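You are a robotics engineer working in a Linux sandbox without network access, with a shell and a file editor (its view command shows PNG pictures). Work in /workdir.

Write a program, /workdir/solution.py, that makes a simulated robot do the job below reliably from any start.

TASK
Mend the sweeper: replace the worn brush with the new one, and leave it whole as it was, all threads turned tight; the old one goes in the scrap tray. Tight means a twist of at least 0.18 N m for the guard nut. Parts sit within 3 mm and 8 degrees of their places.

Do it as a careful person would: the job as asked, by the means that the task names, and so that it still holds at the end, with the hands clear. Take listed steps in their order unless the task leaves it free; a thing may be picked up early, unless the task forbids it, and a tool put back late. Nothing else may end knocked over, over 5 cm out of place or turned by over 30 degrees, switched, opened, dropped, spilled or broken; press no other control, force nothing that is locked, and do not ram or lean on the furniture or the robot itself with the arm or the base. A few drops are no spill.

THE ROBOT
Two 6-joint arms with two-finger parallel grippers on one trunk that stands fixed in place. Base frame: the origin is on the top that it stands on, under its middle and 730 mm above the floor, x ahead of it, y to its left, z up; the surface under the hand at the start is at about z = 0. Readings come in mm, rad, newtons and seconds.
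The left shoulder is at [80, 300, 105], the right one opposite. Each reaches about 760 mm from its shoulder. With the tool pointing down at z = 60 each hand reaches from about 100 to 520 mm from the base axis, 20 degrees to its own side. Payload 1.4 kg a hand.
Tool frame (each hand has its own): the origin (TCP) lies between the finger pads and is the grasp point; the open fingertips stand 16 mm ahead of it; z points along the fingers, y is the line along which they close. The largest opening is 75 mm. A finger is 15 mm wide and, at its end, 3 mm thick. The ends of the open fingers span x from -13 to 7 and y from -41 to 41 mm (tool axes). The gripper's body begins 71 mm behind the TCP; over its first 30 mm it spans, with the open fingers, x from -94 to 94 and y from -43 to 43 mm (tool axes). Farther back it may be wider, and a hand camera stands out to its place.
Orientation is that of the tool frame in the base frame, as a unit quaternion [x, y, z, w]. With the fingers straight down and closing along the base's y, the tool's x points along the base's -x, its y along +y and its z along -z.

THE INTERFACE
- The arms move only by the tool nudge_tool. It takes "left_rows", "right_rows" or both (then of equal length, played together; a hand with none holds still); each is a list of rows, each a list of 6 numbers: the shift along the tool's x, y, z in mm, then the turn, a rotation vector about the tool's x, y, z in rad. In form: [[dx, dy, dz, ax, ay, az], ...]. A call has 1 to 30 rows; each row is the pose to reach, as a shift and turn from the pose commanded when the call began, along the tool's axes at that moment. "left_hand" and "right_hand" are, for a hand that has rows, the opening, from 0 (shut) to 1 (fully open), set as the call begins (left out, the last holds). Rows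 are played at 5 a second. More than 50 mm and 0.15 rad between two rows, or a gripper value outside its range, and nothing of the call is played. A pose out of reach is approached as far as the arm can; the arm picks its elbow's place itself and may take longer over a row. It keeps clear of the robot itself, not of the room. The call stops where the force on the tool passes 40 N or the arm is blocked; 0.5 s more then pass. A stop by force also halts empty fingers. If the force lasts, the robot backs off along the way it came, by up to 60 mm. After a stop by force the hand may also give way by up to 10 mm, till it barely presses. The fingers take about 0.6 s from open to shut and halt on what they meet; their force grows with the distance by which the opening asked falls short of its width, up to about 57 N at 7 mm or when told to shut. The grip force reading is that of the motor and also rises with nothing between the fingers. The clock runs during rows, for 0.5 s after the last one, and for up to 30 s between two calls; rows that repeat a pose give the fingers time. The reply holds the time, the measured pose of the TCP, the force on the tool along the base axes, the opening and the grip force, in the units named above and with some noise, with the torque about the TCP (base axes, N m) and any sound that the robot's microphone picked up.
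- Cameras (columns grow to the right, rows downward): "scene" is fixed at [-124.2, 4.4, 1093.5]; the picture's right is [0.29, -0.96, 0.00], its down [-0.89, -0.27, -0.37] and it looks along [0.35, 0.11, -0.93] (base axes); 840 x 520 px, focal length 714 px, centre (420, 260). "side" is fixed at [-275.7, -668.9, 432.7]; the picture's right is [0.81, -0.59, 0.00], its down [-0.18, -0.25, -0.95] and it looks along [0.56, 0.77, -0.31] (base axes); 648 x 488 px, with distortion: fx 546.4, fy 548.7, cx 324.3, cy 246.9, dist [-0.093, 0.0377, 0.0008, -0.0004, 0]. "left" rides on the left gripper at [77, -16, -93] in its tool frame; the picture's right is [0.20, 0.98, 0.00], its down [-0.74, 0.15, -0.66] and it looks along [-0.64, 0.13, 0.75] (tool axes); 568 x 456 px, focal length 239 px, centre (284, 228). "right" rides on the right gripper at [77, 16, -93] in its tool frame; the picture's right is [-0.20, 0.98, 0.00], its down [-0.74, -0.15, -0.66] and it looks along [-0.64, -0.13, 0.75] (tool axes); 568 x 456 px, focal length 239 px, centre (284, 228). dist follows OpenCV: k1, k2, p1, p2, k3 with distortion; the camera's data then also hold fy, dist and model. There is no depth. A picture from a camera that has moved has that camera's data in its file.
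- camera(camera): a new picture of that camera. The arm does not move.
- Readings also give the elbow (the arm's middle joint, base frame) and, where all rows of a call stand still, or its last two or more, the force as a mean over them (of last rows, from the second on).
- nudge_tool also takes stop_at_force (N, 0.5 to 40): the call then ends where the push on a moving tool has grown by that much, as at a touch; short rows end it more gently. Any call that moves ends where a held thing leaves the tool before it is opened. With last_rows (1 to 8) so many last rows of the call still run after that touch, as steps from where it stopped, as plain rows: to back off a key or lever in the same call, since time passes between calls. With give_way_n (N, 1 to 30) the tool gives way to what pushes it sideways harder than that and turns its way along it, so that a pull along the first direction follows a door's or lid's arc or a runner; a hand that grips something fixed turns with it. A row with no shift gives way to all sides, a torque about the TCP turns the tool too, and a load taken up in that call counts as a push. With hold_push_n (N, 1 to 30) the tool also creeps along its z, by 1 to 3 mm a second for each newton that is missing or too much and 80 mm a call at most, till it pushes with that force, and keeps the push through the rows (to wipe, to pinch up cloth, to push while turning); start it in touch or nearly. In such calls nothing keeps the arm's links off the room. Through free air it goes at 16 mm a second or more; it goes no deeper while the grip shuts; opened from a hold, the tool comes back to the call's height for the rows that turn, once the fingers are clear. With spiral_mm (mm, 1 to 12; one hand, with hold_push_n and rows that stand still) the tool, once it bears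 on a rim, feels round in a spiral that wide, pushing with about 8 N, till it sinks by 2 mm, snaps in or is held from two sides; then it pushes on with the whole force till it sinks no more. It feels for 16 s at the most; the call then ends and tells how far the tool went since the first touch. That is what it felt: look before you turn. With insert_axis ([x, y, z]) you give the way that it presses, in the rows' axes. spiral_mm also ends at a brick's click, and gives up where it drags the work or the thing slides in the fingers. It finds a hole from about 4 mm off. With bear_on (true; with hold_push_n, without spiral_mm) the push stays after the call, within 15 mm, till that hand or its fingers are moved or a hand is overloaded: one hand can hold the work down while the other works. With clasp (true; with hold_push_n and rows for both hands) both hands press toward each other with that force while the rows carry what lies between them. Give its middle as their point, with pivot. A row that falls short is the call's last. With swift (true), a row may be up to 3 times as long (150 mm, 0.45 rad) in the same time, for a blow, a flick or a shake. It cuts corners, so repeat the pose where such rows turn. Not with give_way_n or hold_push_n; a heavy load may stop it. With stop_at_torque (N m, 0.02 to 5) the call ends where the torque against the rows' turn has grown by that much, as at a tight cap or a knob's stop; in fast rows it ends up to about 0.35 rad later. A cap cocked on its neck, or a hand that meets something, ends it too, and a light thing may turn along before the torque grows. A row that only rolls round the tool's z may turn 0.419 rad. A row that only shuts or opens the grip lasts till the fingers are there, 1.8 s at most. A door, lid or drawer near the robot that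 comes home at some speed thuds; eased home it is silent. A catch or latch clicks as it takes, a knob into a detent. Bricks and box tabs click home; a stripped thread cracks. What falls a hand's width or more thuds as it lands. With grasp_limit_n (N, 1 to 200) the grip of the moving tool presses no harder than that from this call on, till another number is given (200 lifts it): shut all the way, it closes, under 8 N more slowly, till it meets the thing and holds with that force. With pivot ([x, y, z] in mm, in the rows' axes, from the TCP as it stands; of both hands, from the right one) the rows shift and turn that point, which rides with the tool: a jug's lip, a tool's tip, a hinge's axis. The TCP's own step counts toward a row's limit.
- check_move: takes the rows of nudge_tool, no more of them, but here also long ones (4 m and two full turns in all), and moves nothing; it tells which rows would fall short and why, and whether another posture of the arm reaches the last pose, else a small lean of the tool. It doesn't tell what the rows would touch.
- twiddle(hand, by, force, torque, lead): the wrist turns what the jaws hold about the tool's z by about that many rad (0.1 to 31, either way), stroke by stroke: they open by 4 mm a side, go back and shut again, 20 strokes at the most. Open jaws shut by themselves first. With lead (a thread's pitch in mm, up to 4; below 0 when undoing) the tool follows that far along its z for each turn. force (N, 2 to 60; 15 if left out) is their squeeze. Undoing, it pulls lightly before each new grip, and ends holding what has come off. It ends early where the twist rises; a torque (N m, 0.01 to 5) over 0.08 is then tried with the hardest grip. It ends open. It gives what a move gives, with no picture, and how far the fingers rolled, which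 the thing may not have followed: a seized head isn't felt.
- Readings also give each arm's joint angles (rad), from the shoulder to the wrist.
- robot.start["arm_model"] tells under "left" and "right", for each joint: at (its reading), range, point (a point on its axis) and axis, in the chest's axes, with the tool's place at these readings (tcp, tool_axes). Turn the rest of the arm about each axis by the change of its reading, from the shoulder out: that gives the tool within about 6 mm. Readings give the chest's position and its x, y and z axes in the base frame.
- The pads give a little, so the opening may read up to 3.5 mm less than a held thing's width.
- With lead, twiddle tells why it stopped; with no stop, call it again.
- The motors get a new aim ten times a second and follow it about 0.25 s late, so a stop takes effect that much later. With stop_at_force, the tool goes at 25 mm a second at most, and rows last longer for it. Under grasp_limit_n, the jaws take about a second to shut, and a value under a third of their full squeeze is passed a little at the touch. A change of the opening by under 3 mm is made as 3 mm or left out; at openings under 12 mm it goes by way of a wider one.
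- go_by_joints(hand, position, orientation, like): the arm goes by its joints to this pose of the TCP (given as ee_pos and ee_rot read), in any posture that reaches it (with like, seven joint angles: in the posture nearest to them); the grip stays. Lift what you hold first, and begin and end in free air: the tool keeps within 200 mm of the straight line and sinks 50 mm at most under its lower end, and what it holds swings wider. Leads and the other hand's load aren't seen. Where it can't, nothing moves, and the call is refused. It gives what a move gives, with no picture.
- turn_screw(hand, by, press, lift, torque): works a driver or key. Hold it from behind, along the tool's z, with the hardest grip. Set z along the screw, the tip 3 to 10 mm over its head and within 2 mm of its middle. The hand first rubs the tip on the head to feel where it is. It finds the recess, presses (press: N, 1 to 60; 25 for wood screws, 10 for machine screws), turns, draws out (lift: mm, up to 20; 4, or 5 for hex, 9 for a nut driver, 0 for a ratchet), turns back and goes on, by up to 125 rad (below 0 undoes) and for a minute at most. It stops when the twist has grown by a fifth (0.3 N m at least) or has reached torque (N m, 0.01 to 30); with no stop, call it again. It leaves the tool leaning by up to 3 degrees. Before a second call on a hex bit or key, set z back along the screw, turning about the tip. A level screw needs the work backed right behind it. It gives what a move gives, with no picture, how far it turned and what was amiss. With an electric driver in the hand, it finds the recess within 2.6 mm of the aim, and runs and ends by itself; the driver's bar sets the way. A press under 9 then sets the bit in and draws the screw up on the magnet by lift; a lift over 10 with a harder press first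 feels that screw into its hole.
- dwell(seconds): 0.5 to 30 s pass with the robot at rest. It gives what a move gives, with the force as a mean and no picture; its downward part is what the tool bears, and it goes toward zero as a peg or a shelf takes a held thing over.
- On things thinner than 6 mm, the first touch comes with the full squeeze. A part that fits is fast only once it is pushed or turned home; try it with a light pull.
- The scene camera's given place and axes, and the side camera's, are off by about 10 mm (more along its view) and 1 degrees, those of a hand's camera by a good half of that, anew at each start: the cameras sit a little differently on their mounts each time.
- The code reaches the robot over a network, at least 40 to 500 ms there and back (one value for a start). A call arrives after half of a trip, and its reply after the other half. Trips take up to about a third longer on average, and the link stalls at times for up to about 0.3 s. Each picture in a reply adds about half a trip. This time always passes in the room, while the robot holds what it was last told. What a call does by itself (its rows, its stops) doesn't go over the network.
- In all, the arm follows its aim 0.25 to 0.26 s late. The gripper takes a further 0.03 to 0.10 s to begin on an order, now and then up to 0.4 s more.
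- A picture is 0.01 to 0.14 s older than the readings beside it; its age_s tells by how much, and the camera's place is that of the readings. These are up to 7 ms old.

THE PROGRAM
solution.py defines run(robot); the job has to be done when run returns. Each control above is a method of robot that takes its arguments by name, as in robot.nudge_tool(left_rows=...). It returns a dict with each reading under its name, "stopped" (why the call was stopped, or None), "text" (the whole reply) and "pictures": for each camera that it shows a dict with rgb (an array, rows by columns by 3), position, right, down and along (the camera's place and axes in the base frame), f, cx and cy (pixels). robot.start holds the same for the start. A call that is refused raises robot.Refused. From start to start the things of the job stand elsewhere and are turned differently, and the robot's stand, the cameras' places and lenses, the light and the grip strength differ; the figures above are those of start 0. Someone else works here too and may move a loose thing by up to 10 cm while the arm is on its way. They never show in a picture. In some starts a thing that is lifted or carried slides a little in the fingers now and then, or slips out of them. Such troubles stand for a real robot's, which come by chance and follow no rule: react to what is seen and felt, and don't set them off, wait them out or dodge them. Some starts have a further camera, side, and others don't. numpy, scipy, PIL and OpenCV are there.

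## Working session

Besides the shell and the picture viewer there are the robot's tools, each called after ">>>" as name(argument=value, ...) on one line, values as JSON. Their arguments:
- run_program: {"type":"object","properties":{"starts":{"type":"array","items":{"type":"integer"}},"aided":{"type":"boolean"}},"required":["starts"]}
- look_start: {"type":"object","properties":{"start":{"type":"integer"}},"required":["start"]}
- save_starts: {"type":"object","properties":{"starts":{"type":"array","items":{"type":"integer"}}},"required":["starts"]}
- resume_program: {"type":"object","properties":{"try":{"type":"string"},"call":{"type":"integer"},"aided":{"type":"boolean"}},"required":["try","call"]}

Start 0 reads:
clock: 0.0
left_ee_pos: [396.5, 296.0, 115.2]
left_ee_rot: [-0.001, 1.0, -0.003, -0.009]
left_ft_force: [0.1, -0.1, -1.2]
left_ft_torque: [-0.01, -0.01, 0.03]
left_width: 74.9
left_gripper_force: 0.1
left_joint angles: [0.007, 0.442, 0.0, 1.326, 1.391, 1.566, 0.009]
left_elbow: [193.0, 298.9, 344.0]
right_ee_pos: [397.0, -295.8, 120.7]
right_ee_rot: [-0.001, 1.0, 0.003, -0.015]
right_ft_force: [-0.5, 0.3, -0.1]
right_ft_torque: [0.0, 0.04, 0.0]
right_width: 74.9
right_gripper_force: 0.0
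right_joint angles: [0.009, 0.457, 0.0, 1.283, 1.431, 1.564, 0.007]
right_elbow: [196.9, -299.0, 341.9]
chest position: [0.1, -0.1, 105.0]
chest axes: [[1.0, 0.0, 0.0], [0.0, 1.0, 0.0], [0.0, 0.0, 1.0]]
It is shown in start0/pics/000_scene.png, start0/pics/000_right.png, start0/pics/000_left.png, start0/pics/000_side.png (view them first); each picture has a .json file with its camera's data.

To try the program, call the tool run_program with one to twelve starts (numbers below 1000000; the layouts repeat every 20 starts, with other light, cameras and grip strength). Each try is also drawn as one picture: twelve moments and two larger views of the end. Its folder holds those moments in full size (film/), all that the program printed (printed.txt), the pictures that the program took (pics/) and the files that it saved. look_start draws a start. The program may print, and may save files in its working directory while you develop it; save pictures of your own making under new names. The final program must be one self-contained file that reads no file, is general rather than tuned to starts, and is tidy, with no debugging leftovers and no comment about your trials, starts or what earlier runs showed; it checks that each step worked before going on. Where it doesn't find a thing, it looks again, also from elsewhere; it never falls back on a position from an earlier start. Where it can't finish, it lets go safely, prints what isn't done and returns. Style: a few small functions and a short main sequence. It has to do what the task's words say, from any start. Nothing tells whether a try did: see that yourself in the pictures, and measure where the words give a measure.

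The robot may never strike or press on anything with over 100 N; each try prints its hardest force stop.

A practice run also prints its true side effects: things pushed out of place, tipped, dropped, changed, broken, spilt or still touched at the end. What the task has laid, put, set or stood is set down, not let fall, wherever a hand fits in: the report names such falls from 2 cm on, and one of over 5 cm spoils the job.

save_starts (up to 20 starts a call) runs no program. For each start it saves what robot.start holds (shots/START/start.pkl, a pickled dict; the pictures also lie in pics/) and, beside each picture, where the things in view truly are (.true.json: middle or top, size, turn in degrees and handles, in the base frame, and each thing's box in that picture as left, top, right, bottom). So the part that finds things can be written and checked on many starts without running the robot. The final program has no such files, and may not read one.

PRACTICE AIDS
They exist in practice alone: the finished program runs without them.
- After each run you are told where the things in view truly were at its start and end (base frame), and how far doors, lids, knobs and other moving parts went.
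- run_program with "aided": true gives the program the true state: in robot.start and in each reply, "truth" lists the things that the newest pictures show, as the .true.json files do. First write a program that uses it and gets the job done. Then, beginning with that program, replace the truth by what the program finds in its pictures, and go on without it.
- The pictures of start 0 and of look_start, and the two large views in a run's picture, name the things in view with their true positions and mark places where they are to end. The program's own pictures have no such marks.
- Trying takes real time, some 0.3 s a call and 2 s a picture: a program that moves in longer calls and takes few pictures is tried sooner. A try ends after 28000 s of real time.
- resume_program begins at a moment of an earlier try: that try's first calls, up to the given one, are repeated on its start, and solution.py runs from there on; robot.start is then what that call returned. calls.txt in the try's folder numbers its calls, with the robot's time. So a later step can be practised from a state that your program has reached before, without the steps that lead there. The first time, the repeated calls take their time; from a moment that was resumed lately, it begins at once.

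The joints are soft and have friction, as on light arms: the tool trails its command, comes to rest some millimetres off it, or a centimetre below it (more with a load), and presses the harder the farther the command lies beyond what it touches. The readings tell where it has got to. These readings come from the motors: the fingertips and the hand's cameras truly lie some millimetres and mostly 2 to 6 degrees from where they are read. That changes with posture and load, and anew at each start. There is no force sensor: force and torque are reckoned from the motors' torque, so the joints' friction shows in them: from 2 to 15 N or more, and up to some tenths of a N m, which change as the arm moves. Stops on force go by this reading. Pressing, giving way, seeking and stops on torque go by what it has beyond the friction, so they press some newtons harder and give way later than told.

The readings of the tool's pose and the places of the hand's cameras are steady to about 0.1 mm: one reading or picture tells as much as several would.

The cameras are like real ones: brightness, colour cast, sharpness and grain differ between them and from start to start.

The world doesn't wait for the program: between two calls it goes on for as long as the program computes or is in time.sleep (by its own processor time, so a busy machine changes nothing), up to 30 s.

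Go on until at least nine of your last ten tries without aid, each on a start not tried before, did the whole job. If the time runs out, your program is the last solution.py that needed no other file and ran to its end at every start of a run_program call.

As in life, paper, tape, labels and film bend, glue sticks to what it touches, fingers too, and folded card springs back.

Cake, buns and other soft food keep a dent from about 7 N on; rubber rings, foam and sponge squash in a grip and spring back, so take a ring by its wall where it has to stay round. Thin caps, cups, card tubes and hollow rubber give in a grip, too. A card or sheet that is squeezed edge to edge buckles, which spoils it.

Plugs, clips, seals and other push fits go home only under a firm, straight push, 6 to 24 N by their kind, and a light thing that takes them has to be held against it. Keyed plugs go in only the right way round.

```bash
cd /workdir; ls -laR . | head -50; cat start0/pics/*.json; nproc; free -g; python3 -c "import cv2, scipy, numpy; print(cv2.__version__, scipy.__version__, numpy.__version__)"; pip list 2>/dev/null
```

```text
.:
total 16
drwxr-xr-x  4 agent agent 4096 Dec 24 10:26 .
drwxr-xr-x 22 root  root  4096 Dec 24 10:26 ..
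drwxr-xr-x  2 agent agent 4096 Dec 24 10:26 pics
drwxr-xr-x  3 agent agent 4096 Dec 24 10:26 start0

./pics:
total 8
drwxr-xr-x 2 agent agent 4096 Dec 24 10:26 .
drwxr-xr-x 4 agent agent 4096 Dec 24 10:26 ..

./start0:
total 12
drwxr-xr-x 3 agent agent 4096 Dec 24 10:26 .
drwxr-xr-x 4 agent agent 4096 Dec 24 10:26 ..
drwxr-xr-x 2 agent agent 4096 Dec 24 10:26 pics

./start0/pics:
total 1540
drwxr-xr-x 2 agent agent   4096 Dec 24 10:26 .
drwxr-xr-x 3 agent agent   4096 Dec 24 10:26 ..
-rw-r--r-- 1 agent agent    194 Jan  1  1970 000_left.json
-rw-r--r-- 1 agent agent 331150 Jan  1  1970 000_left.png
-rw-r--r-- 1 agent agent    196 Jan  1  1970 000_right.json
-rw-r--r-- 1 agent agent 293868 Jan  1  1970 000_right.png
-rw-r--r-- 1 agent agent    195 Jan  1  1970 000_scene.json
-rw-r--r-- 1 agent agent 556255 Jan  1  1970 000_scene.png
-rw-r--r-- 1 agent agent    273 Jan  1  1970 000_side.json
-rw-r--r-- 1 agent agent 366802 Jan  1  1970 000_side.png
{"position": [319.7, 280.1, 210.3], "right": [-0.2036, 0.979, -0.0017], "down": [0.7489, 0.157, 0.6438], "along": [0.6306, 0.1299, -0.7652], "f": 239.3, "cx": 284.0, "cy": 228.0, "age_s": 0.037}{"position": [322.7, -280.7, 216.9], "right": [0.2027, 0.9793, 0.0005], "down": [0.7579, -0.1572, 0.6332], "along": [0.6201, -0.1281, -0.774], "f": 239.3, "cx": 284.0, "cy": 228.0, "age_s": 0.029}{"position": [-124.2, 4.4, 1093.5], "right": [0.2886, -0.9574, 0.0], "down": [-0.8897, -0.2682, -0.3696], "along": [0.3538, 0.1067, -0.9292], "f": 714.3, "cx": 420.0, "cy": 260.0, "age_s": 0.046}{"position": [-275.7, -668.9, 432.7], "right": [0.8105, -0.5857, 0.0], "down": [-0.1811, -0.2506, -0.951], "along": [0.557, 0.7708, -0.3091], "f": 546.4, "cx": 324.3, "cy": 246.9, "fy": 548.7, "dist": [-0.093, 0.0377, 0.0008, -0.0004, 0], "model": "radial",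 "age_s": 0.035}2
               total        used        free      shared  buff/cache   available
Mem:               3           0           3           0           0           3
Swap:              0           0           0
4.12.0 1.16.1 2.3.5
```

View /workdir/start0/pics/000_scene.png

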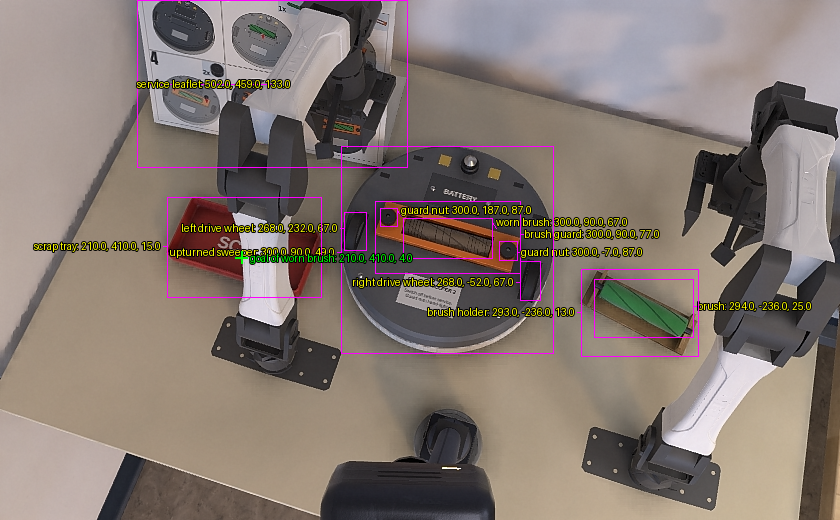

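View /workdir/start0/pics/000_right.png

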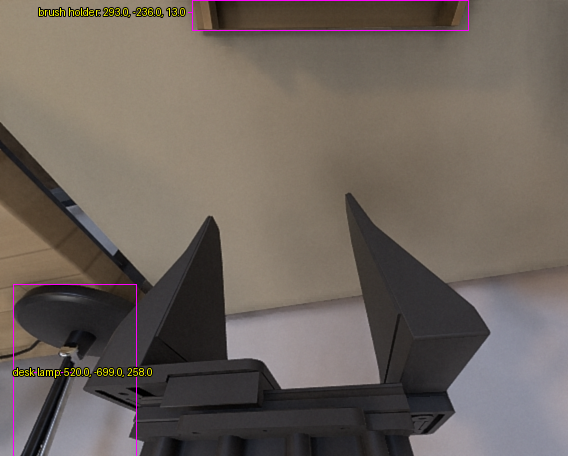

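View /workdir/start0/pics/000_left.png

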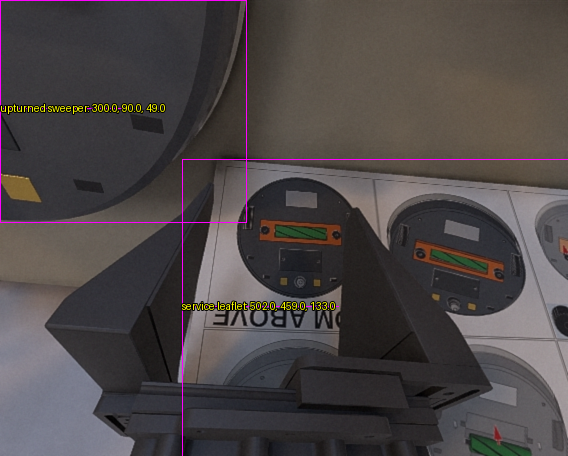

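View /workdir/start0/pics/000_side.png

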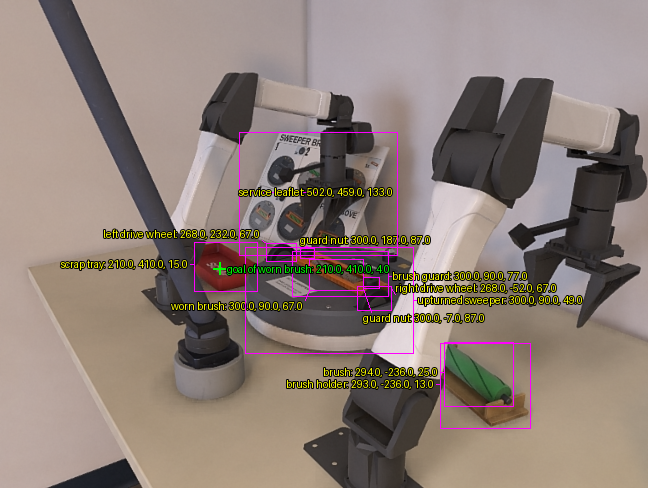

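>>> save_starts(starts=[0,1,2,3,4,5,6,7,8,9,10,11,12,13,14,15,16,17,18,19])

```text
shots/0: start.pkl, pics/000_scene.true.json, pics/000_right.true.json, pics/000_left.true.json, pics/000_side.true.json
shots/1: start.pkl, pics/000_scene.true.json, pics/000_right.true.json, pics/000_left.true.json, pics/000_side.true.json
shots/2: start.pkl, pics/000_scene.true.json, pics/000_right.true.json, pics/000_left.true.json, pics/000_side.true.json
shots/3: start.pkl, pics/000_scene.true.json, pics/000_right.true.json, pics/000_left.true.json, pics/000_side.true.json
shots/4: start.pkl, pics/000_scene.true.json, pics/000_right.true.json, pics/000_left.true.json, pics/000_side.true.json
shots/5: start.pkl, pics/000_scene.true.json, pics/000_right.true.json, pics/000_left.true.json, pics/000_side.true.json
shots/6: start.pkl, pics/000_scene.true.json, pics/000_right.true.json, pics/000_left.true.json, pics/000_side.true.json
shots/7: start.pkl, pics/000_scene.true.json, pics/000_right.true.json, pics/000_left.true.json, pics/000_side.true.json
shots/8: start.pkl, pics/000_scene.true.json, pics/000_right.true.json, pics/000_left.true.json, pics/000_side.true.json
shots/9: start.pkl, pics/000_scene.true.json, pics/000_right.true.json, pics/000_left.true.json, pics/000_side.true.json
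shots/10: start.pkl, pics/000_scene.true.json, pics/000_right.true.json, pics/000_left.true.json, pics/000_side.true.json
shots/11: start.pkl, pics/000_scene.true.json, pics/000_right.true.json, pics/000_left.true.json, pics/000_side.true.json
shots/12: start.pkl, pics/000_scene.true.json, pics/000_right.true.json, pics/000_left.true.json, pics/000_side.true.json
shots/13: start.pkl, pics/000_scene.true.json, pics/000_right.true.json, pics/000_left.true.json, pics/000_side.true.json
shots/14: start.pkl, pics/000_scene.true.json, pics/000_right.true.json, pics/000_left.true.json, pics/000_side.true.json
shots/15: start.pkl, pics/000_scene.true.json, pics/000_right.true.json, pics/000_left.true.json, pics/000_side.true.json
shots/16: start.pkl, pics/000_scene.true.json, pics/000_right.true.json, pics/000_left.true.json, pics/000_side.true.json
shots/17: start.pkl, pics/000_scene.true.json, pics/000_right.true.json, pics/000_left.true.json, pics/000_side.true.json
shots/18: start.pkl, pics/000_scene.true.json, pics/000_right.true.json, pics/000_left.true.json, pics/000_side.true.json
shots/19: start.pkl, pics/000_scene.true.json, pics/000_right.true.json, pics/000_left.true.json, pics/000_side.true.json
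```

```bash
cd /workdir; ls -R shots/0 shots/1; cat shots/0/pics/000_scene.true.json; echo; python3 -c "
import pickle,pprint
s=pickle.load(open('shots/0/start.pkl','rb'))
for k,v in s.items():
    if k=='pictures':
        for c,p in v.items(): print(c,{a:(b.shape if a=='rgb' else b) for a,b in p.items()})
    else: print(k,':'); pprint.pprint(v,width=200)
"
```

```text
shots/0:
pics
start.pkl

shots/0/pics:
000_left.json
000_left.png
000_left.true.json
000_right.json
000_right.png
000_right.true.json
000_scene.json
000_scene.png
000_scene.true.json
000_side.json
000_side.png
000_side.true.json

shots/1:
pics
start.pkl

shots/1/pics:
000_left.json
000_left.png
000_left.true.json
000_right.json
000_right.png
000_right.true.json
000_scene.json
000_scene.png
000_scene.true.json
000_side.json
000_side.png
000_side.true.json
{"time_s": 0.0, "things": [{"name": "brush", "centre": [294.0, -236.0, 25.0], "size": [164.0, 34.0, 34.0], "yaw": -102.0, "tilt": 9, "foot_top_z": [6.0, 44.0], "box": [594, 279, 693, 337]}, {"name": "brush guard", "centre": [300.0, 90.0, 77.0], "size": [220.0, 58.0, 9.0], "yaw": -90.0, "tilt": 0, "foot_top_z": [72.0, 81.0], "box": [375, 201, 520, 273]}, {"name": "guard nut", "centre": [300.0, 187.0, 87.0], "size": [26.0, 26.0, 12.0], "yaw": -90.0, "tilt": 0, "foot_top_z": [81.0, 93.0], "box": [380, 208, 397, 226]}, {"name": "guard nut", "centre": [300.0, -7.0, 87.0], "size": [26.0, 26.0, 12.0], "yaw": -90.0, "tilt": 0, "foot_top_z": [81.0, 93.0], "box": [499, 241, 517, 260]}, {"name": "worn brush", "centre": [300.0, 90.0, 67.0], "size": [164.0, 34.0, 34.0], "yaw": -90.0, "tilt": 0, "foot_top_z": [50.0, 84.0], "box": [403, 218, 492, 258]}, {"name": "scrap tray", "top": [210.0, 410.0, 4.0], "size": [220.0, 100.0], "yaw": -90.0}, {"name": "left drive wheel",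 "centre": [268.0, 232.0, 67.0], "moves": "turns", "axis": [0.0, -1.0, 0.0], "pivot": [268.0, 232.0, 67.0], "now": -0.0, "shut_open": [0.0, 360.0], "box": [344, 212, 366, 250]}, {"name": "brush holder", "centre": [293.0, -236.0, 13.0], "size": [64.0, 176.0, 26.0], "yaw": -12.0, "tilt": 0, "foot_top_z": [0.0, 26.0], "box": [581, 269, 698, 356]}, {"name": "service leaflet", "centre": [502.0, 459.0, 133.0], "size": [420.0, 193.0, 265.0], "yaw": -86.0, "tilt": 0, "foot_top_z": [0.0, 265.0], "box": [137, 0, 407, 167]}, {"name": "upturned sweeper", "centre": [300.0, 90.0, 49.0], "size": [336.0, 336.0, 97.0], "yaw": -90.0, "tilt": 0, "foot_top_z": [0.0, 97.0], "box": [341, 146, 553, 353]}, {"name": "scrap tray", "centre": [210.0, 410.0, 15.0], "size": [230.0, 110.0, 30.0], "yaw": -90.0, "tilt": 0, "foot_top_z": [0.0, 30.0], "box": [167, 197, 321, 297]}, {"name": "right drive wheel", "centre": [268.0, -52.0, 67.0], "moves": "turns", "axis": [0.0, -1.0, 0.0], "pivot": [268.0, -52.0, 67.0], "now": -0.0, "shut_open": [0.0, 360.0], "box": [520, 261, 540, 300]}, {"name": "desk lamp", "centre": [520.0, -699.0, 258.0], "size": [170.0, 374.0, 456.0], "yaw": -30.0, "tilt": 0, "foot_top_z": [30.0, 486.0]}]}
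stopped :
None
text :
('clock: 0.0\n'
 'left_ee_pos: [396.5, 296.0, 115.2]\n'
 'left_ee_rot: [-0.001, 1.0, -0.003, -0.009]\n'
 'left_ft_force: [0.1, -0.1, -1.2]\n'
 'left_ft_torque: [-0.01, -0.01, 0.03]\n'
 'left_width: 74.9\n'
 'left_gripper_force: 0.1\n'
 'left_joint angles: [0.007, 0.442, 0.0, 1.326, 1.391, 1.566, 0.009]\n'
 'left_elbow: [193.0, 298.9, 344.0]\n'
 'right_ee_pos: [397.0, -295.8, 120.7]\n'
 'right_ee_rot: [-0.001, 1.0, 0.003, -0.015]\n'
 'right_ft_force: [-0.5, 0.3, -0.1]\n'
 'right_ft_torque: [0.0, 0.04, 0.0]\n'
 'right_width: 74.9\n'
 'right_gripper_force: 0.0\n'
 'right_joint angles: [0.009, 0.457, 0.0, 1.283, 1.431, 1.564, 0.007]\n'
 'right_elbow: [196.9, -299.0, 341.9]\n'
 'chest position: [0.1, -0.1, 105.0]\n'
 'chest axes: [[1.0, 0.0, 0.0], [0.0, 1.0, 0.0], [0.0, 0.0, 1.0]]')
clock :
0.0
left_ee_pos :
[396.5, 296.0, 115.2]
left_ee_rot :
[-0.001, 1.0, -0.003, -0.009]
left_ft_force :
[0.1, -0.1, -1.2]
left_ft_torque :
[-0.01, -0.01, 0.03]
left_width :
74.9
left_gripper_force :
0.1
left_joint angles :
[0.007, 0.442, 0.0, 1.326, 1.391, 1.566, 0.009]
left_elbow :
[193.0, 298.9, 344.0]
right_ee_pos :
[397.0, -295.8, 120.7]
right_ee_rot :
[-0.001, 1.0, 0.003, -0.015]
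right_ft_force :
[-0.5, 0.3, -0.1]
right_ft_torque :
[0.0, 0.04, 0.0]
right_width :
74.9
right_gripper_force :
0.0
right_joint angles :
[0.009, 0.457, 0.0, 1.283, 1.431, 1.564, 0.007]
right_elbow :
[196.9, -299.0, 341.9]
chest position :
[0.1, -0.1, 105.0]
chest axes :
[[1.0, 0.0, 0.0], [0.0, 1.0, 0.0], [0.0, 0.0, 1.0]]
scene {'position': array([-124.2,    4.4, 1093.5]), 'right': array([ 0.2886, -0.9574,  0.    ]), 'down': array([-0.8897, -0.2682, -0.3696]), 'along': array([ 0.3538,  0.1067, -0.9292]), 'f': 714.3, 'cx': 420.0, 'cy': 260.0, 'age_s': 0.046, 'rgb': (520, 840, 3)}
right {'position': array([ 322.7, -280.7,  216.9]), 'right': array([2.027e-01, 9.793e-01, 5.000e-04]), 'down': array([ 0.7579, -0.1572,  0.6332]), 'along': array([ 0.6201, -0.1281, -0.774 ]), 'f': 239.3, 'cx': 284.0, 'cy': 228.0, 'age_s': 0.029, 'rgb': (456, 568, 3)}
left {'position': array([319.7, 280.1, 210.3]), 'right': array([-0.2036,  0.979 , -0.0017]), 'down': array([0.7489, 0.157 , 0.6438]), 'along': array([ 0.6306,  0.1299, -0.7652]), 'f': 239.3, 'cx': 284.0, 'cy': 228.0, 'age_s': 0.037, 'rgb': (456, 568, 3)}
side {'position': array([-275.7, -668.9,  432.7]), 'right': array([ 0.8105, -0.5857,  0.    ]), 'down': array([-0.1811, -0.2506, -0.951 ]), 'along': array([ 0.557 ,  0.7708, -0.3091]), 'f': 546.4, 'cx': 324.3, 'cy': 246.9, 'fy': 548.7, 'dist': array([-0.093 ,  0.0377,  0.0008, -0.0004,  0.    ]), 'model': 'radial', 'age_s': 0.035, 'rgb': (488, 648, 3)}
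arm_model :
{'left': {'at': [0.0075, 0.44104, 0.0, 1.3261, 1.3912, 1.56539, 0.00873],
          'axis': [[0.0, 0.0, -1.0], [0.0074, 1.0, 0.0], [0.0, 0.0, 0.0], [0.0074, 1.0, 0.0], [0.0074, 1.0, 0.0], [0.9998, -0.0074, -0.0168], [0.0168, 0.0053, 0.9998]],
          'point': [[60.0, 300.0, -40.9], [80.0, 299.8, 0.0], [80.0, 299.8, 0.0], [192.7, 299.0, 238.8], [444.7, 297.1, 249.8], [482.9, 296.9, 175.2], [442.8, 297.0, 140.6]],
          'range': [[-2.58309, 3.01942], [-1.53589, 2.05949], [0.0, 0.0], [0.03491, 3.05433], [-1.53589, 1.53589], [0.03491, 3.10669], [-2.05949, 2.05949]],
          'slides': [False, False, False, False, False, False, False],
          'tcp': [396.6, 296.2, 10.3],
          'tool_axes': [[-0.9999, -0.0013, 0.0168], [-0.0014, 1.0, -0.0053], [-0.0168, -0.0053, -0.9998]]},
 'right': {'at': [0.00855, 0.4578, 0.0, 1.28282, 1.43117, 1.56399, 0.00768],
           'axis': [[0.0, 0.0, 1.0], [-0.0086, 1.0, 0.0], [0.0, 0.0, 0.0], [-0.0086, 1.0, 0.0], [-0.0086, 1.0, 0.0], [-0.9995, -0.0086, 0.0303], [-0.0303, 0.0066, -0.9995]],
           'point': [[60.0, -300.0, -40.9], [80.0, -299.8, 0.0], [80.0, -299.8, 0.0], [196.7, -298.8, 236.8], [448.3, -296.6, 254.6], [485.5, -296.3, 179.4], [445.0, -296.4, 145.3]],
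           'range': [[-2.58309, 3.01942], [-1.53589, 2.05949], [0.0, 0.0], [0.03491, 3.05433], [-1.53589, 1.53589], [0.03491, 3.10669], [-2.05949, 2.05949]],
           'slides': [False, False, False, False, False, False, False],
           'tcp': [397.0, -295.6, 15.7],
           'tool_axes': [[-0.9995, -0.0009, 0.0303], [-0.0007, 1.0, 0.0066], [-0.0303, 0.0066, -0.9995]]}}
```

```bash
cd /workdir; cat > /tmp/a.py <<'E'
import json,pickle,numpy as np
from PIL import Image
for i in range(20):
    th={}
    L=[]
    for c in ['scene','left','right','side']:
        try: t=json.load(open(f'shots/{i}/pics/000_{c}.true.json'))['things']
        except: continue
        for x in t:
            if 'centre' in x:
                k=(x['name'],tuple(x['centre']))
                th[k]=x
    s=pickle.load(open(f'shots/{i}/start.pkl','rb'))
    p=s['pictures']['scene']
    print('==',i,s['left_ee_pos'],s['right_ee_pos'],s['chest position'],p['position'],p['f'],p['rgb'].shape,s['pictures']['left']['f'],s['pictures']['left']['rgb'].shape,list(s['pictures']))
    for k,x in sorted(th.items()):
        if 'wheel' in k[0]: continue
        print('   ',k,x.get('size'),x.get('yaw'),x.get('tilt'),x.get('foot_top_z'))
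ims=[Image.fromarray(pickle.load(open(f'shots/{i}/start.pkl','rb'))['pictures']['scene']['rgb']) for i in range(20)]
for k in range(5):
    M=Image.new('RGB',(1680,1040))
    for j in range(4):
        M.paste(ims[k*4+j],((j%2)*840,(j//2)*520))
    M.save(f'/tmp/m{k}.png')
E
python3 /tmp/a.py
```

```text
== 0 [396.5, 296.0, 115.2] [397.0, -295.8, 120.7] [0.1, -0.1, 105.0] [-124.2    4.4 1093.5] 714.3 (520, 840, 3) 239.3 (456, 568, 3) ['scene', 'right', 'left', 'side']
    ('brush', (294.0, -236.0, 25.0)) [164.0, 34.0, 34.0] -102.0 9 [6.0, 44.0]
    ('brush guard', (300.0, 90.0, 77.0)) [220.0, 58.0, 9.0] -90.0 0 [72.0, 81.0]
    ('brush holder', (293.0, -236.0, 13.0)) [64.0, 176.0, 26.0] -12.0 0 [0.0, 26.0]
    ('desk lamp', (520.0, -699.0, 258.0)) [170.0, 374.0, 456.0] -30.0 0 [30.0, 486.0]
    ('guard nut', (300.0, -7.0, 87.0)) [26.0, 26.0, 12.0] -90.0 0 [81.0, 93.0]
    ('guard nut', (300.0, 187.0, 87.0)) [26.0, 26.0, 12.0] -90.0 0 [81.0, 93.0]
    ('scrap tray', (210.0, 410.0, 15.0)) [230.0, 110.0, 30.0] -90.0 0 [0.0, 30.0]
    ('service leaflet', (502.0, 459.0, 133.0)) [420.0, 193.0, 265.0] -86.0 0 [0.0, 265.0]
    ('upturned sweeper', (300.0, 90.0, 49.0)) [336.0, 336.0, 97.0] -90.0 0 [0.0, 97.0]
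    ('worn brush', (300.0, 90.0, 67.0)) [164.0, 34.0, 34.0] -90.0 0 [50.0, 84.0]
== 1 [394.6, 295.6, 117.2] [397.0, -295.9, 121.5] [-0.2, -0.0, 105.0] [-89.9   3.8 611.9] 351.1 (520, 840, 3) 239.3 (456, 568, 3) ['scene', 'right', 'left', 'side']
    ('brush', (382.0, -344.0, 25.0)) [164.0, 34.0, 34.0] -96.0 9 [6.0, 44.0]
    ('brush guard', (400.0, -60.0, 77.0)) [220.0, 58.0, 9.0] -90.0 0 [72.0, 81.0]
    ('brush holder', (382.0, -344.0, 13.0)) [64.0, 176.0, 26.0] -6.0 0 [0.0, 26.0]
    ('guard nut', (400.0, -157.0, 87.0)) [26.0, 26.0, 12.0] -90.0 0 [81.0, 93.0]
    ('guard nut', (400.0, 37.0, 87.0)) [26.0, 26.0, 12.0] -90.0 0 [81.0, 93.0]
    ('scrap tray', (310.0, 260.0, 15.0)) [230.0, 110.0, 30.0] -90.0 0 [0.0, 30.0]
    ('service leaflet', (590.0, 309.0, 133.0)) [420.0, 193.0, 265.0] -91.0 0 [0.0, 265.0]
    ('upturned sweeper', (400.0, -60.0, 49.0)) [336.0, 336.0, 97.0] -90.0 0 [0.0, 97.0]
    ('worn brush', (400.0, -60.0, 67.0)) [164.0, 34.0, 34.0] -90.0 0 [50.0, 84.0]
== 2 [397.7, 295.2, 115.3] [398.4, -295.8, 120.5] [0.0, 0.1, 105.1] [ -40.8  260.7 1491.9] 714.3 (520, 840, 3) 239.3 (456, 568, 3) ['scene', 'right', 'left', 'side']
    ('brush', (276.0, -305.0, 25.0)) [164.0, 34.0, 34.0] -109.0 9 [6.0, 44.0]
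    ('brush guard', (300.0, 40.0, 77.0)) [220.0, 58.0, 9.0] -90.0 0 [72.0, 81.0]
    ('brush holder', (275.0, -305.0, 13.0)) [64.0, 176.0, 26.0] -19.0 0 [0.0, 26.0]
    ('desk lamp', (520.0, -749.0, 258.0)) [170.0, 374.0, 456.0] -30.0 0 [30.0, 486.0]
    ('guard nut', (300.0, -57.0, 87.0)) [26.0, 26.0, 12.0] -90.0 0 [81.0, 93.0]
    ('guard nut', (300.0, 137.0, 87.0)) [26.0, 26.0, 12.0] -90.0 0 [81.0, 93.0]
    ('scrap tray', (210.0, 360.0, 15.0)) [230.0, 110.0, 30.0] -90.0 0 [0.0, 30.0]
    ('service leaflet', (527.0, 414.0, 133.0)) [420.0, 193.0, 265.0] -88.0 0 [0.0, 265.0]
    ('upturned sweeper', (300.0, 40.0, 49.0)) [336.0, 336.0, 97.0] -90.0 0 [0.0, 97.0]
    ('worn brush', (300.0, 40.0, 67.0)) [164.0, 34.0, 34.0] -90.0 0 [50.0, 84.0]
== 3 [397.2, 296.5, 121.7] [395.7, -296.2, 124.0] [0.1, -0.1, 105.0] [ -30.1  -58.8 1098.9] 572.9 (520, 840, 3) 239.3 (456, 568, 3) ['scene', 'right', 'left', 'side']
    ('brush', (309.0, -282.0, 25.0)) [164.0, 34.0, 34.0] -72.0 9 [6.0, 44.0]
    ('brush guard', (400.0, 40.0, 77.0)) [220.0, 58.0, 9.0] -90.0 0 [72.0, 81.0]
    ('brush holder', (308.0, -282.0, 13.0)) [64.0, 176.0, 26.0] 18.0 0 [0.0, 26.0]
    ('guard nut', (400.0, -57.0, 87.0)) [26.0, 26.0, 12.0] -90.0 0 [81.0, 93.0]
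    ('guard nut', (400.0, 137.0, 87.0)) [26.0, 26.0, 12.0] -90.0 0 [81.0, 93.0]
    ('scrap tray', (310.0, 360.0, 15.0)) [230.0, 110.0, 30.0] -90.0 0 [0.0, 30.0]
    ('service leaflet', (616.0, 410.0, 133.0)) [420.0, 193.0, 265.0] -89.0 0 [0.0, 265.0]
    ('upturned sweeper', (400.0, 40.0, 49.0)) [336.0, 336.0, 97.0] -90.0 0 [0.0, 97.0]
    ('worn brush', (400.0, 40.0, 67.0)) [164.0, 34.0, 34.0] -90.0 0 [50.0, 84.0]
== 4 [396.9, 296.4, 115.1] [398.6, -296.4, 119.9] [-0.1, 0.1, 104.9] [ 372.7  -79.2 1145.4] 571.6 (520, 840, 3) 239.3 (456, 568, 3) ['scene', 'right', 'left', 'side']
    ('brush', (257.0, -288.0, 25.0)) [164.0, 34.0, 34.0] -80.0 9 [6.0, 44.0]
    ('brush guard', (400.0, -10.0, 77.0)) [220.0, 58.0, 9.0] -90.0 0 [72.0, 81.0]
    ('brush holder', (256.0, -288.0, 13.0)) [64.0, 176.0, 26.0] 10.0 0 [0.0, 26.0]
    ('guard nut', (400.0, -107.0, 87.0)) [26.0, 26.0, 12.0] -90.0 0 [81.0, 93.0]
    ('guard nut', (400.0, 87.0, 87.0)) [26.0, 26.0, 12.0] -90.0 0 [81.0, 93.0]
    ('scrap tray', (310.0, 310.0, 15.0)) [230.0, 110.0, 30.0] -90.0 0 [0.0, 30.0]
    ('service leaflet', (624.0, 357.0, 133.0)) [420.0, 193.0, 265.0] -91.0 0 [0.0, 265.0]
    ('upturned sweeper', (400.0, -10.0, 49.0)) [336.0, 336.0, 97.0] -90.0 0 [0.0, 97.0]
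    ('worn brush', (400.0, -10.0, 67.0)) [164.0, 34.0, 34.0] -90.0 0 [50.0, 84.0]
== 5 [396.5, 296.4, 113.4] [397.6, -296.2, 119.9] [-0.0, -0.0, 104.8] [ 385.1 -296.9 1131.3] 500.1 (520, 840, 3) 239.3 (456, 568, 3) ['scene', 'right', 'left', 'side']
    ('brush', (376.0, -402.0, 25.0)) [164.0, 34.0, 34.0] -124.0 9 [6.0, 44.0]
    ('brush guard', (400.0, -60.0, 77.0)) [220.0, 58.0, 9.0] -90.0 0 [72.0, 81.0]
    ('brush holder', (375.0, -402.0, 13.0)) [64.0, 176.0, 26.0] -34.0 0 [0.0, 26.0]
    ('guard nut', (400.0, -157.0, 87.0)) [26.0, 26.0, 12.0] -90.0 0 [81.0, 93.0]
    ('guard nut', (400.0, 37.0, 87.0)) [26.0, 26.0, 12.0] -90.0 0 [81.0, 93.0]
    ('scrap tray', (310.0, 260.0, 15.0)) [230.0, 110.0, 30.0] -90.0 0 [0.0, 30.0]
    ('service leaflet', (622.0, 321.0, 133.0)) [420.0, 193.0, 265.0] -90.0 0 [0.0, 265.0]
    ('upturned sweeper', (400.0, -60.0, 49.0)) [336.0, 336.0, 97.0] -90.0 0 [0.0, 97.0]
    ('worn brush', (400.0, -60.0, 67.0)) [164.0, 34.0, 34.0] -90.0 0 [50.0, 84.0]
== 6 [394.3, 296.0, 115.0] [397.4, -295.5, 120.5] [0.0, -0.0, 105.0] [  80.6 -311.7 1081.6] 573.3 (520, 840, 3) 239.3 (456, 568, 3) ['scene', 'right', 'left', 'side']
    ('brush', (358.0, -401.0, 25.0)) [164.0, 34.0, 34.0] -120.0 9 [6.0, 44.0]
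    ('brush guard', (400.0, -110.0, 77.0)) [220.0, 58.0, 9.0] -90.0 0 [72.0, 81.0]
    ('brush holder', (358.0, -401.0, 13.0)) [64.0, 176.0, 26.0] -30.0 0 [0.0, 26.0]
    ('guard nut', (400.0, -207.0, 87.0)) [26.0, 26.0, 12.0] -90.0 0 [81.0, 93.0]
    ('guard nut', (400.0, -13.0, 87.0)) [26.0, 26.0, 12.0] -90.0 0 [81.0, 93.0]
    ('scrap tray', (310.0, 210.0, 15.0)) [230.0, 110.0, 30.0] -90.0 0 [0.0, 30.0]
    ('service leaflet', (592.0, 256.0, 133.0)) [420.0, 193.0, 265.0] -89.0 0 [0.0, 265.0]
    ('upturned sweeper', (400.0, -110.0, 49.0)) [336.0, 336.0, 97.0] -90.0 0 [0.0, 97.0]
    ('worn brush', (400.0, -110.0, 67.0)) [164.0, 34.0, 34.0] -90.0 0 [50.0, 84.0]
== 7 [397.4, 295.5, 115.7] [397.9, -296.2, 120.6] [0.1, -0.0, 104.9] [-183.4   12.2 1471.3] 714.3 (520, 840, 3) 239.3 (456, 568, 3) ['scene', 'right', 'left', 'side']
    ('brush', (196.0, -365.0, 25.0)) [164.0, 34.0, 34.0] -98.0 9 [6.0, 44.0]
    ('brush guard', (400.0, -60.0, 77.0)) [220.0, 58.0, 9.0] -90.0 0 [72.0, 81.0]
    ('brush holder', (196.0, -365.0, 13.0)) [64.0, 176.0, 26.0] -8.0 0 [0.0, 26.0]
    ('guard nut', (400.0, -157.0, 87.0)) [26.0, 26.0, 12.0] -90.0 0 [81.0, 93.0]
    ('guard nut', (400.0, 37.0, 87.0)) [26.0, 26.0, 12.0] -90.0 0 [81.0, 93.0]
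    ('scrap tray', (310.0, 260.0, 15.0)) [230.0, 110.0, 30.0] -90.0 0 [0.0, 30.0]
    ('service leaflet', (629.0, 307.0, 133.0)) [420.0, 193.0, 265.0] -90.0 0 [0.0, 265.0]
    ('upturned sweeper', (400.0, -60.0, 49.0)) [336.0, 336.0, 97.0] -90.0 0 [0.0, 97.0]
    ('worn brush', (400.0, -60.0, 67.0)) [164.0, 34.0, 34.0] -90.0 0 [50.0, 84.0]
== 8 [396.1, 295.7, 115.5] [397.2, -295.9, 121.6] [-0.0, 0.2, 104.9] [ -60.6  130.9 1120.6] 659.7 (520, 840, 3) 239.3 (456, 568, 3) ['scene', 'right', 'left', 'side']
    ('brush', (231.0, -351.0, 25.0)) [164.0, 34.0, 34.0] -89.0 9 [6.0, 44.0]
    ('brush guard', (350.0, -10.0, 77.0)) [220.0, 58.0, 9.0] -90.0 0 [72.0, 81.0]
    ('brush holder', (230.0, -351.0, 13.0)) [64.0, 176.0, 26.0] 1.0 0 [0.0, 26.0]
    ('guard nut', (350.0, -107.0, 87.0)) [26.0, 26.0, 12.0] -90.0 0 [81.0, 93.0]
    ('guard nut', (350.0, 87.0, 87.0)) [26.0, 26.0, 12.0] -90.0 0 [81.0, 93.0]
    ('scrap tray', (260.0, 310.0, 15.0)) [230.0, 110.0, 30.0] -90.0 0 [0.0, 30.0]
    ('service leaflet', (521.0, 356.0, 133.0)) [420.0, 193.0, 265.0] -87.0 0 [0.0, 265.0]
    ('upturned sweeper', (350.0, -10.0, 49.0)) [336.0, 336.0, 97.0] -90.0 0 [0.0, 97.0]
    ('worn brush', (350.0, -10.0, 67.0)) [164.0, 34.0, 34.0] -90.0 0 [50.0, 84.0]
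== 9 [396.5, 295.8, 115.1] [398.2, -295.9, 120.3] [0.0, -0.1, 104.9] [ -99.   153.1 1082.1] 714.3 (520, 840, 3) 239.3 (456, 568, 3) ['scene', 'right', 'left', 'side']
    ('brush', (401.0, -297.0, 25.0)) [164.0, 34.0, 34.0] -57.0 9 [6.0, 44.0]
    ('brush guard', (400.0, 40.0, 77.0)) [220.0, 58.0, 9.0] -90.0 0 [72.0, 81.0]
    ('brush holder', (401.0, -298.0, 13.0)) [64.0, 176.0, 26.0] 33.0 0 [0.0, 26.0]
    ('guard nut', (400.0, -57.0, 87.0)) [26.0, 26.0, 12.0] -90.0 0 [81.0, 93.0]
    ('guard nut', (400.0, 137.0, 87.0)) [26.0, 26.0, 12.0] -90.0 0 [81.0, 93.0]
    ('scrap tray', (310.0, 360.0, 15.0)) [230.0, 110.0, 30.0] -90.0 0 [0.0, 30.0]
    ('service leaflet', (603.0, 405.0, 133.0)) [420.0, 193.0, 265.0] -88.0 0 [0.0, 265.0]
    ('upturned sweeper', (400.0, 40.0, 49.0)) [336.0, 336.0, 97.0] -90.0 0 [0.0, 97.0]
    ('worn brush', (400.0, 40.0, 67.0)) [164.0, 34.0, 34.0] -90.0 0 [50.0, 84.0]
== 10 [397.5, 295.8, 115.8] [398.1, -296.1, 120.5] [0.1, -0.1, 104.9] [  60.   249.2 1097.2] 653.4 (520, 840, 3) 239.3 (456, 568, 3) ['scene', 'right', 'left', 'side']
    ('brush', (402.0, -371.0, 25.0)) [164.0, 34.0, 34.0] -72.0 9 [6.0, 44.0]
    ('brush guard', (400.0, -60.0, 77.0)) [220.0, 58.0, 9.0] -90.0 0 [72.0, 81.0]
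    ('brush holder', (402.0, -371.0, 13.0)) [64.0, 176.0, 26.0] 18.0 0 [0.0, 26.0]
    ('guard nut', (400.0, -157.0, 87.0)) [26.0, 26.0, 12.0] -90.0 0 [81.0, 93.0]
    ('guard nut', (400.0, 37.0, 87.0)) [26.0, 26.0, 12.0] -90.0 0 [81.0, 93.0]
    ('scrap tray', (310.0, 260.0, 15.0)) [230.0, 110.0, 30.0] -90.0 0 [0.0, 30.0]
    ('service leaflet', (612.0, 305.0, 133.0)) [420.0, 193.0, 265.0] -90.0 0 [0.0, 265.0]
    ('upturned sweeper', (400.0, -60.0, 49.0)) [336.0, 336.0, 97.0] -90.0 0 [0.0, 97.0]
    ('worn brush', (400.0, -60.0, 67.0)) [164.0, 34.0, 34.0] -90.0 0 [50.0, 84.0]
== 11 [397.2, 295.4, 115.3] [397.2, -296.1, 120.7] [0.1, -0.1, 105.0] [ -14.4  -19.5 1113.4] 635.2 (520, 840, 3) 239.3 (456, 568, 3) ['scene', 'right', 'left', 'side']
    ('brush', (286.0, -300.0, 25.0)) [164.0, 34.0, 34.0] -100.0 9 [6.0, 44.0]
    ('brush guard', (350.0, -10.0, 77.0)) [220.0, 58.0, 9.0] -90.0 0 [72.0, 81.0]
    ('brush holder', (285.0, -300.0, 13.0)) [64.0, 176.0, 26.0] -10.0 0 [0.0, 26.0]
    ('guard nut', (350.0, -107.0, 87.0)) [26.0, 26.0, 12.0] -90.0 0 [81.0, 93.0]
    ('guard nut', (350.0, 87.0, 87.0)) [26.0, 26.0, 12.0] -90.0 0 [81.0, 93.0]
    ('scrap tray', (260.0, 310.0, 15.0)) [230.0, 110.0, 30.0] -90.0 0 [0.0, 30.0]
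    ('service leaflet', (576.0, 355.0, 133.0)) [420.0, 193.0, 265.0] -89.0 0 [0.0, 265.0]
    ('upturned sweeper', (350.0, -10.0, 49.0)) [336.0, 336.0, 97.0] -90.0 0 [0.0, 97.0]
    ('worn brush', (350.0, -10.0, 67.0)) [164.0, 34.0, 34.0] -90.0 0 [50.0, 84.0]
== 12 [396.5, 295.7, 115.0] [398.3, -295.8, 120.3] [0.1, 0.1, 104.8] [-207.1  309.6 1425.8] 714.3 (520, 840, 3) 239.3 (456, 568, 3) ['scene', 'right', 'left', 'side']
    ('brush', (230.0, -356.0, 25.0)) [164.0, 34.0, 34.0] -69.0 9 [6.0, 44.0]
    ('brush guard', (350.0, -10.0, 77.0)) [220.0, 58.0, 9.0] -90.0 0 [72.0, 81.0]
    ('brush holder', (230.0, -356.0, 13.0)) [64.0, 176.0, 26.0] 21.0 0 [0.0, 26.0]
    ('guard nut', (350.0, -107.0, 87.0)) [26.0, 26.0, 12.0] -90.0 0 [81.0, 93.0]
    ('guard nut', (350.0, 87.0, 87.0)) [26.0, 26.0, 12.0] -90.0 0 [81.0, 93.0]
    ('scrap tray', (260.0, 310.0, 15.0)) [230.0, 110.0, 30.0] -90.0 0 [0.0, 30.0]
    ('service leaflet', (572.0, 356.0, 133.0)) [420.0, 193.0, 265.0] -89.0 0 [0.0, 265.0]
    ('upturned sweeper', (350.0, -10.0, 49.0)) [336.0, 336.0, 97.0] -90.0 0 [0.0, 97.0]
    ('worn brush', (350.0, -10.0, 67.0)) [164.0, 34.0, 34.0] -90.0 0 [50.0, 84.0]
== 13 [396.5, 295.9, 114.9] [397.2, -296.2, 120.6] [-0.0, 0.2, 104.9] [-128.5  -45.5 1476.5] 714.3 (520, 840, 3) 239.3 (456, 568, 3) ['scene', 'right', 'left', 'side']
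    ('brush', (309.0, -250.0, 25.0)) [164.0, 34.0, 34.0] -89.0 9 [6.0, 44.0]
    ('brush guard', (300.0, 90.0, 77.0)) [220.0, 58.0, 9.0] -90.0 0 [72.0, 81.0]
    ('brush holder', (308.0, -250.0, 13.0)) [64.0, 176.0, 26.0] 1.0 0 [0.0, 26.0]
    ('desk lamp', (520.0, -699.0, 258.0)) [170.0, 374.0, 456.0] -30.0 0 [30.0, 486.0]
    ('desk lamp switch', (597.0, -660.0, 52.0)) None None None None
    ('guard nut', (300.0, -7.0, 87.0)) [26.0, 26.0, 12.0] -90.0 0 [81.0, 93.0]
    ('guard nut', (300.0, 187.0, 87.0)) [26.0, 26.0, 12.0] -90.0 0 [81.0, 93.0]
    ('scrap tray', (210.0, 410.0, 15.0)) [230.0, 110.0, 30.0] -90.0 0 [0.0, 30.0]
    ('service leaflet', (529.0, 465.0, 133.0)) [420.0, 193.0, 265.0] -91.0 0 [0.0, 265.0]
    ('upturned sweeper', (300.0, 90.0, 49.0)) [336.0, 336.0, 97.0] -90.0 0 [0.0, 97.0]
    ('worn brush', (300.0, 90.0, 67.0)) [164.0, 34.0, 34.0] -90.0 0 [50.0, 84.0]
== 14 [396.9, 295.6, 115.5] [397.7, -296.5, 120.6] [0.0, 0.1, 105.1] [-85.4  -9.2 616.4] 315.8 (520, 840, 3) 239.3 (456, 568, 3) ['scene', 'right', 'left', 'side']
    ('brush', (223.0, -350.0, 25.0)) [164.0, 34.0, 34.0] -120.0 9 [6.0, 44.0]
    ('brush guard', (400.0, -60.0, 77.0)) [220.0, 58.0, 9.0] -90.0 0 [72.0, 81.0]
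    ('brush holder', (222.0, -349.0, 13.0)) [64.0, 176.0, 26.0] -30.0 0 [0.0, 26.0]
    ('guard nut', (400.0, -157.0, 87.0)) [26.0, 26.0, 12.0] -90.0 0 [81.0, 93.0]
    ('guard nut', (400.0, 37.0, 87.0)) [26.0, 26.0, 12.0] -90.0 0 [81.0, 93.0]
    ('scrap tray', (310.0, 260.0, 15.0)) [230.0, 110.0, 30.0] -90.0 0 [0.0, 30.0]
    ('service leaflet', (600.0, 315.0, 133.0)) [420.0, 193.0, 265.0] -85.0 0 [0.0, 265.0]
    ('upturned sweeper', (400.0, -60.0, 49.0)) [336.0, 336.0, 97.0] -90.0 0 [0.0, 97.0]
    ('worn brush', (400.0, -60.0, 67.0)) [164.0, 34.0, 34.0] -90.0 0 [50.0, 84.0]
== 15 [396.6, 295.6, 108.8] [398.3, -295.9, 120.5] [-0.0, -0.3, 105.0] [ 311.4  -14.1 1156.7] 523.7 (520, 840, 3) 239.3 (456, 568, 3) ['scene', 'right', 'left', 'side']
    ('brush', (333.0, -289.0, 25.0)) [164.0, 34.0, 34.0] -103.0 9 [6.0, 44.0]
    ('brush guard', (400.0, 40.0, 77.0)) [220.0, 58.0, 9.0] -90.0 0 [72.0, 81.0]
    ('brush holder', (332.0, -289.0, 13.0)) [64.0, 176.0, 26.0] -13.0 0 [0.0, 26.0]
    ('guard nut', (400.0, -57.0, 87.0)) [26.0, 26.0, 12.0] -90.0 0 [81.0, 93.0]
    ('guard nut', (400.0, 137.0, 87.0)) [26.0, 26.0, 12.0] -90.0 0 [81.0, 93.0]
    ('scrap tray', (310.0, 360.0, 15.0)) [230.0, 110.0, 30.0] -90.0 0 [0.0, 30.0]
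    ('service leaflet', (585.0, 413.0, 133.0)) [420.0, 193.0, 265.0] -89.0 0 [0.0, 265.0]
    ('upturned sweeper', (400.0, 40.0, 49.0)) [336.0, 336.0, 97.0] -90.0 0 [0.0, 97.0]
    ('worn brush', (400.0, 40.0, 67.0)) [164.0, 34.0, 34.0] -90.0 0 [50.0, 84.0]
== 16 [305.4, 296.3, 125.9] [398.2, -296.3, 119.7] [-0.0, 0.0, 105.0] [ 524.   -33.7 1070.5] 641.0 (520, 840, 3) 239.3 (456, 568, 3) ['scene', 'right', 'left', 'side']
    ('brush', (310.0, -287.0, 25.0)) [164.0, 34.0, 34.0] -89.0 9 [6.0, 44.0]
    ('brush guard', (300.0, 40.0, 77.0)) [220.0, 58.0, 9.0] -90.0 0 [72.0, 81.0]
    ('brush holder', (309.0, -287.0, 13.0)) [64.0, 176.0, 26.0] 1.0 0 [0.0, 26.0]
    ('desk lamp', (520.0, -749.0, 258.0)) [170.0, 374.0, 456.0] -30.0 0 [30.0, 486.0]
    ('guard nut', (300.0, -57.0, 87.0)) [26.0, 26.0, 12.0] -90.0 0 [81.0, 93.0]
    ('guard nut', (300.0, 137.0, 87.0)) [26.0, 26.0, 12.0] -90.0 0 [81.0, 93.0]
    ('scrap tray', (210.0, 360.0, 15.0)) [230.0, 110.0, 30.0] -90.0 0 [0.0, 30.0]
    ('service leaflet', (438.0, 421.0, 133.0)) [420.0, 193.0, 265.0] -88.0 0 [0.0, 265.0]
    ('upturned sweeper', (300.0, 40.0, 49.0)) [336.0, 336.0, 97.0] -90.0 0 [0.0, 97.0]
    ('worn brush', (300.0, 40.0, 67.0)) [164.0, 34.0, 34.0] -90.0 0 [50.0, 84.0]
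== 17 [396.9, 296.1, 115.2] [397.8, -296.0, 120.5] [-0.1, 0.1, 105.0] [ -77.6  181.  1097.6] 657.5 (520, 840, 3) 239.3 (456, 568, 3) ['scene', 'right', 'left', 'side']
    ('brush', (237.0, -351.0, 25.0)) [164.0, 34.0, 34.0] -122.0 9 [6.0, 44.0]
    ('brush guard', (400.0, -60.0, 77.0)) [220.0, 58.0, 9.0] -90.0 0 [72.0, 81.0]
    ('brush holder', (236.0, -351.0, 13.0)) [64.0, 176.0, 26.0] -32.0 0 [0.0, 26.0]
    ('guard nut', (400.0, -157.0, 87.0)) [26.0, 26.0, 12.0] -90.0 0 [81.0, 93.0]
    ('guard nut', (400.0, 37.0, 87.0)) [26.0, 26.0, 12.0] -90.0 0 [81.0, 93.0]
    ('scrap tray', (310.0, 260.0, 15.0)) [230.0, 110.0, 30.0] -90.0 0 [0.0, 30.0]
    ('service leaflet', (609.0, 319.0, 133.0)) [420.0, 193.0, 265.0] -89.0 0 [0.0, 265.0]
    ('upturned sweeper', (400.0, -60.0, 49.0)) [336.0, 336.0, 97.0] -90.0 0 [0.0, 97.0]
    ('worn brush', (400.0, -60.0, 67.0)) [164.0, 34.0, 34.0] -90.0 0 [50.0, 84.0]
== 18 [397.1, 296.1, 115.5] [397.1, -296.1, 120.7] [0.1, -0.2, 105.0] [ 523.8  241.  1489.9] 714.3 (520, 840, 3) 239.3 (456, 568, 3) ['scene', 'right', 'left', 'side']
    ('brush', (337.0, -315.0, 25.0)) [164.0, 34.0, 34.0] -123.0 9 [6.0, 44.0]
    ('brush guard', (350.0, 40.0, 77.0)) [220.0, 58.0, 9.0] -90.0 0 [72.0, 81.0]
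    ('brush holder', (336.0, -315.0, 13.0)) [64.0, 176.0, 26.0] -33.0 0 [0.0, 26.0]
    ('guard nut', (350.0, -57.0, 87.0)) [26.0, 26.0, 12.0] -90.0 0 [81.0, 93.0]
    ('guard nut', (350.0, 137.0, 87.0)) [26.0, 26.0, 12.0] -90.0 0 [81.0, 93.0]
    ('scrap tray', (260.0, 360.0, 15.0)) [230.0, 110.0, 30.0] -90.0 0 [0.0, 30.0]
    ('service leaflet', (571.0, 407.0, 133.0)) [420.0, 193.0, 265.0] -93.0 0 [0.0, 265.0]
    ('upturned sweeper', (350.0, 40.0, 49.0)) [336.0, 336.0, 97.0] -90.0 0 [0.0, 97.0]
    ('worn brush', (350.0, 40.0, 67.0)) [164.0, 34.0, 34.0] -90.0 0 [50.0, 84.0]
== 19 [396.0, 295.9, 115.3] [397.7, -296.4, 120.8] [-0.0, 0.1, 105.0] [  42.   311.1 1114.4] 658.2 (520, 840, 3) 239.3 (456, 568, 3) ['scene', 'right', 'left', 'side']
    ('brush', (229.0, -389.0, 25.0)) [164.0, 34.0, 34.0] -55.0 9 [6.0, 44.0]
    ('brush guard', (400.0, -60.0, 77.0)) [220.0, 58.0, 9.0] -90.0 0 [72.0, 81.0]
    ('brush holder', (228.0, -389.0, 13.0)) [64.0, 176.0, 26.0] 35.0 0 [0.0, 26.0]
    ('guard nut', (400.0, -157.0, 87.0)) [26.0, 26.0, 12.0] -90.0 0 [81.0, 93.0]
    ('guard nut', (400.0, 37.0, 87.0)) [26.0, 26.0, 12.0] -90.0 0 [81.0, 93.0]
    ('scrap tray', (310.0, 260.0, 15.0)) [230.0, 110.0, 30.0] -90.0 0 [0.0, 30.0]
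    ('service leaflet', (612.0, 307.0, 133.0)) [420.0, 193.0, 265.0] -94.0 0 [0.0, 265.0]
    ('upturned sweeper', (400.0, -60.0, 49.0)) [336.0, 336.0, 97.0] -90.0 0 [0.0, 97.0]
    ('worn brush', (400.0, -60.0, 67.0)) [164.0, 34.0, 34.0] -90.0 0 [50.0, 84.0]
```

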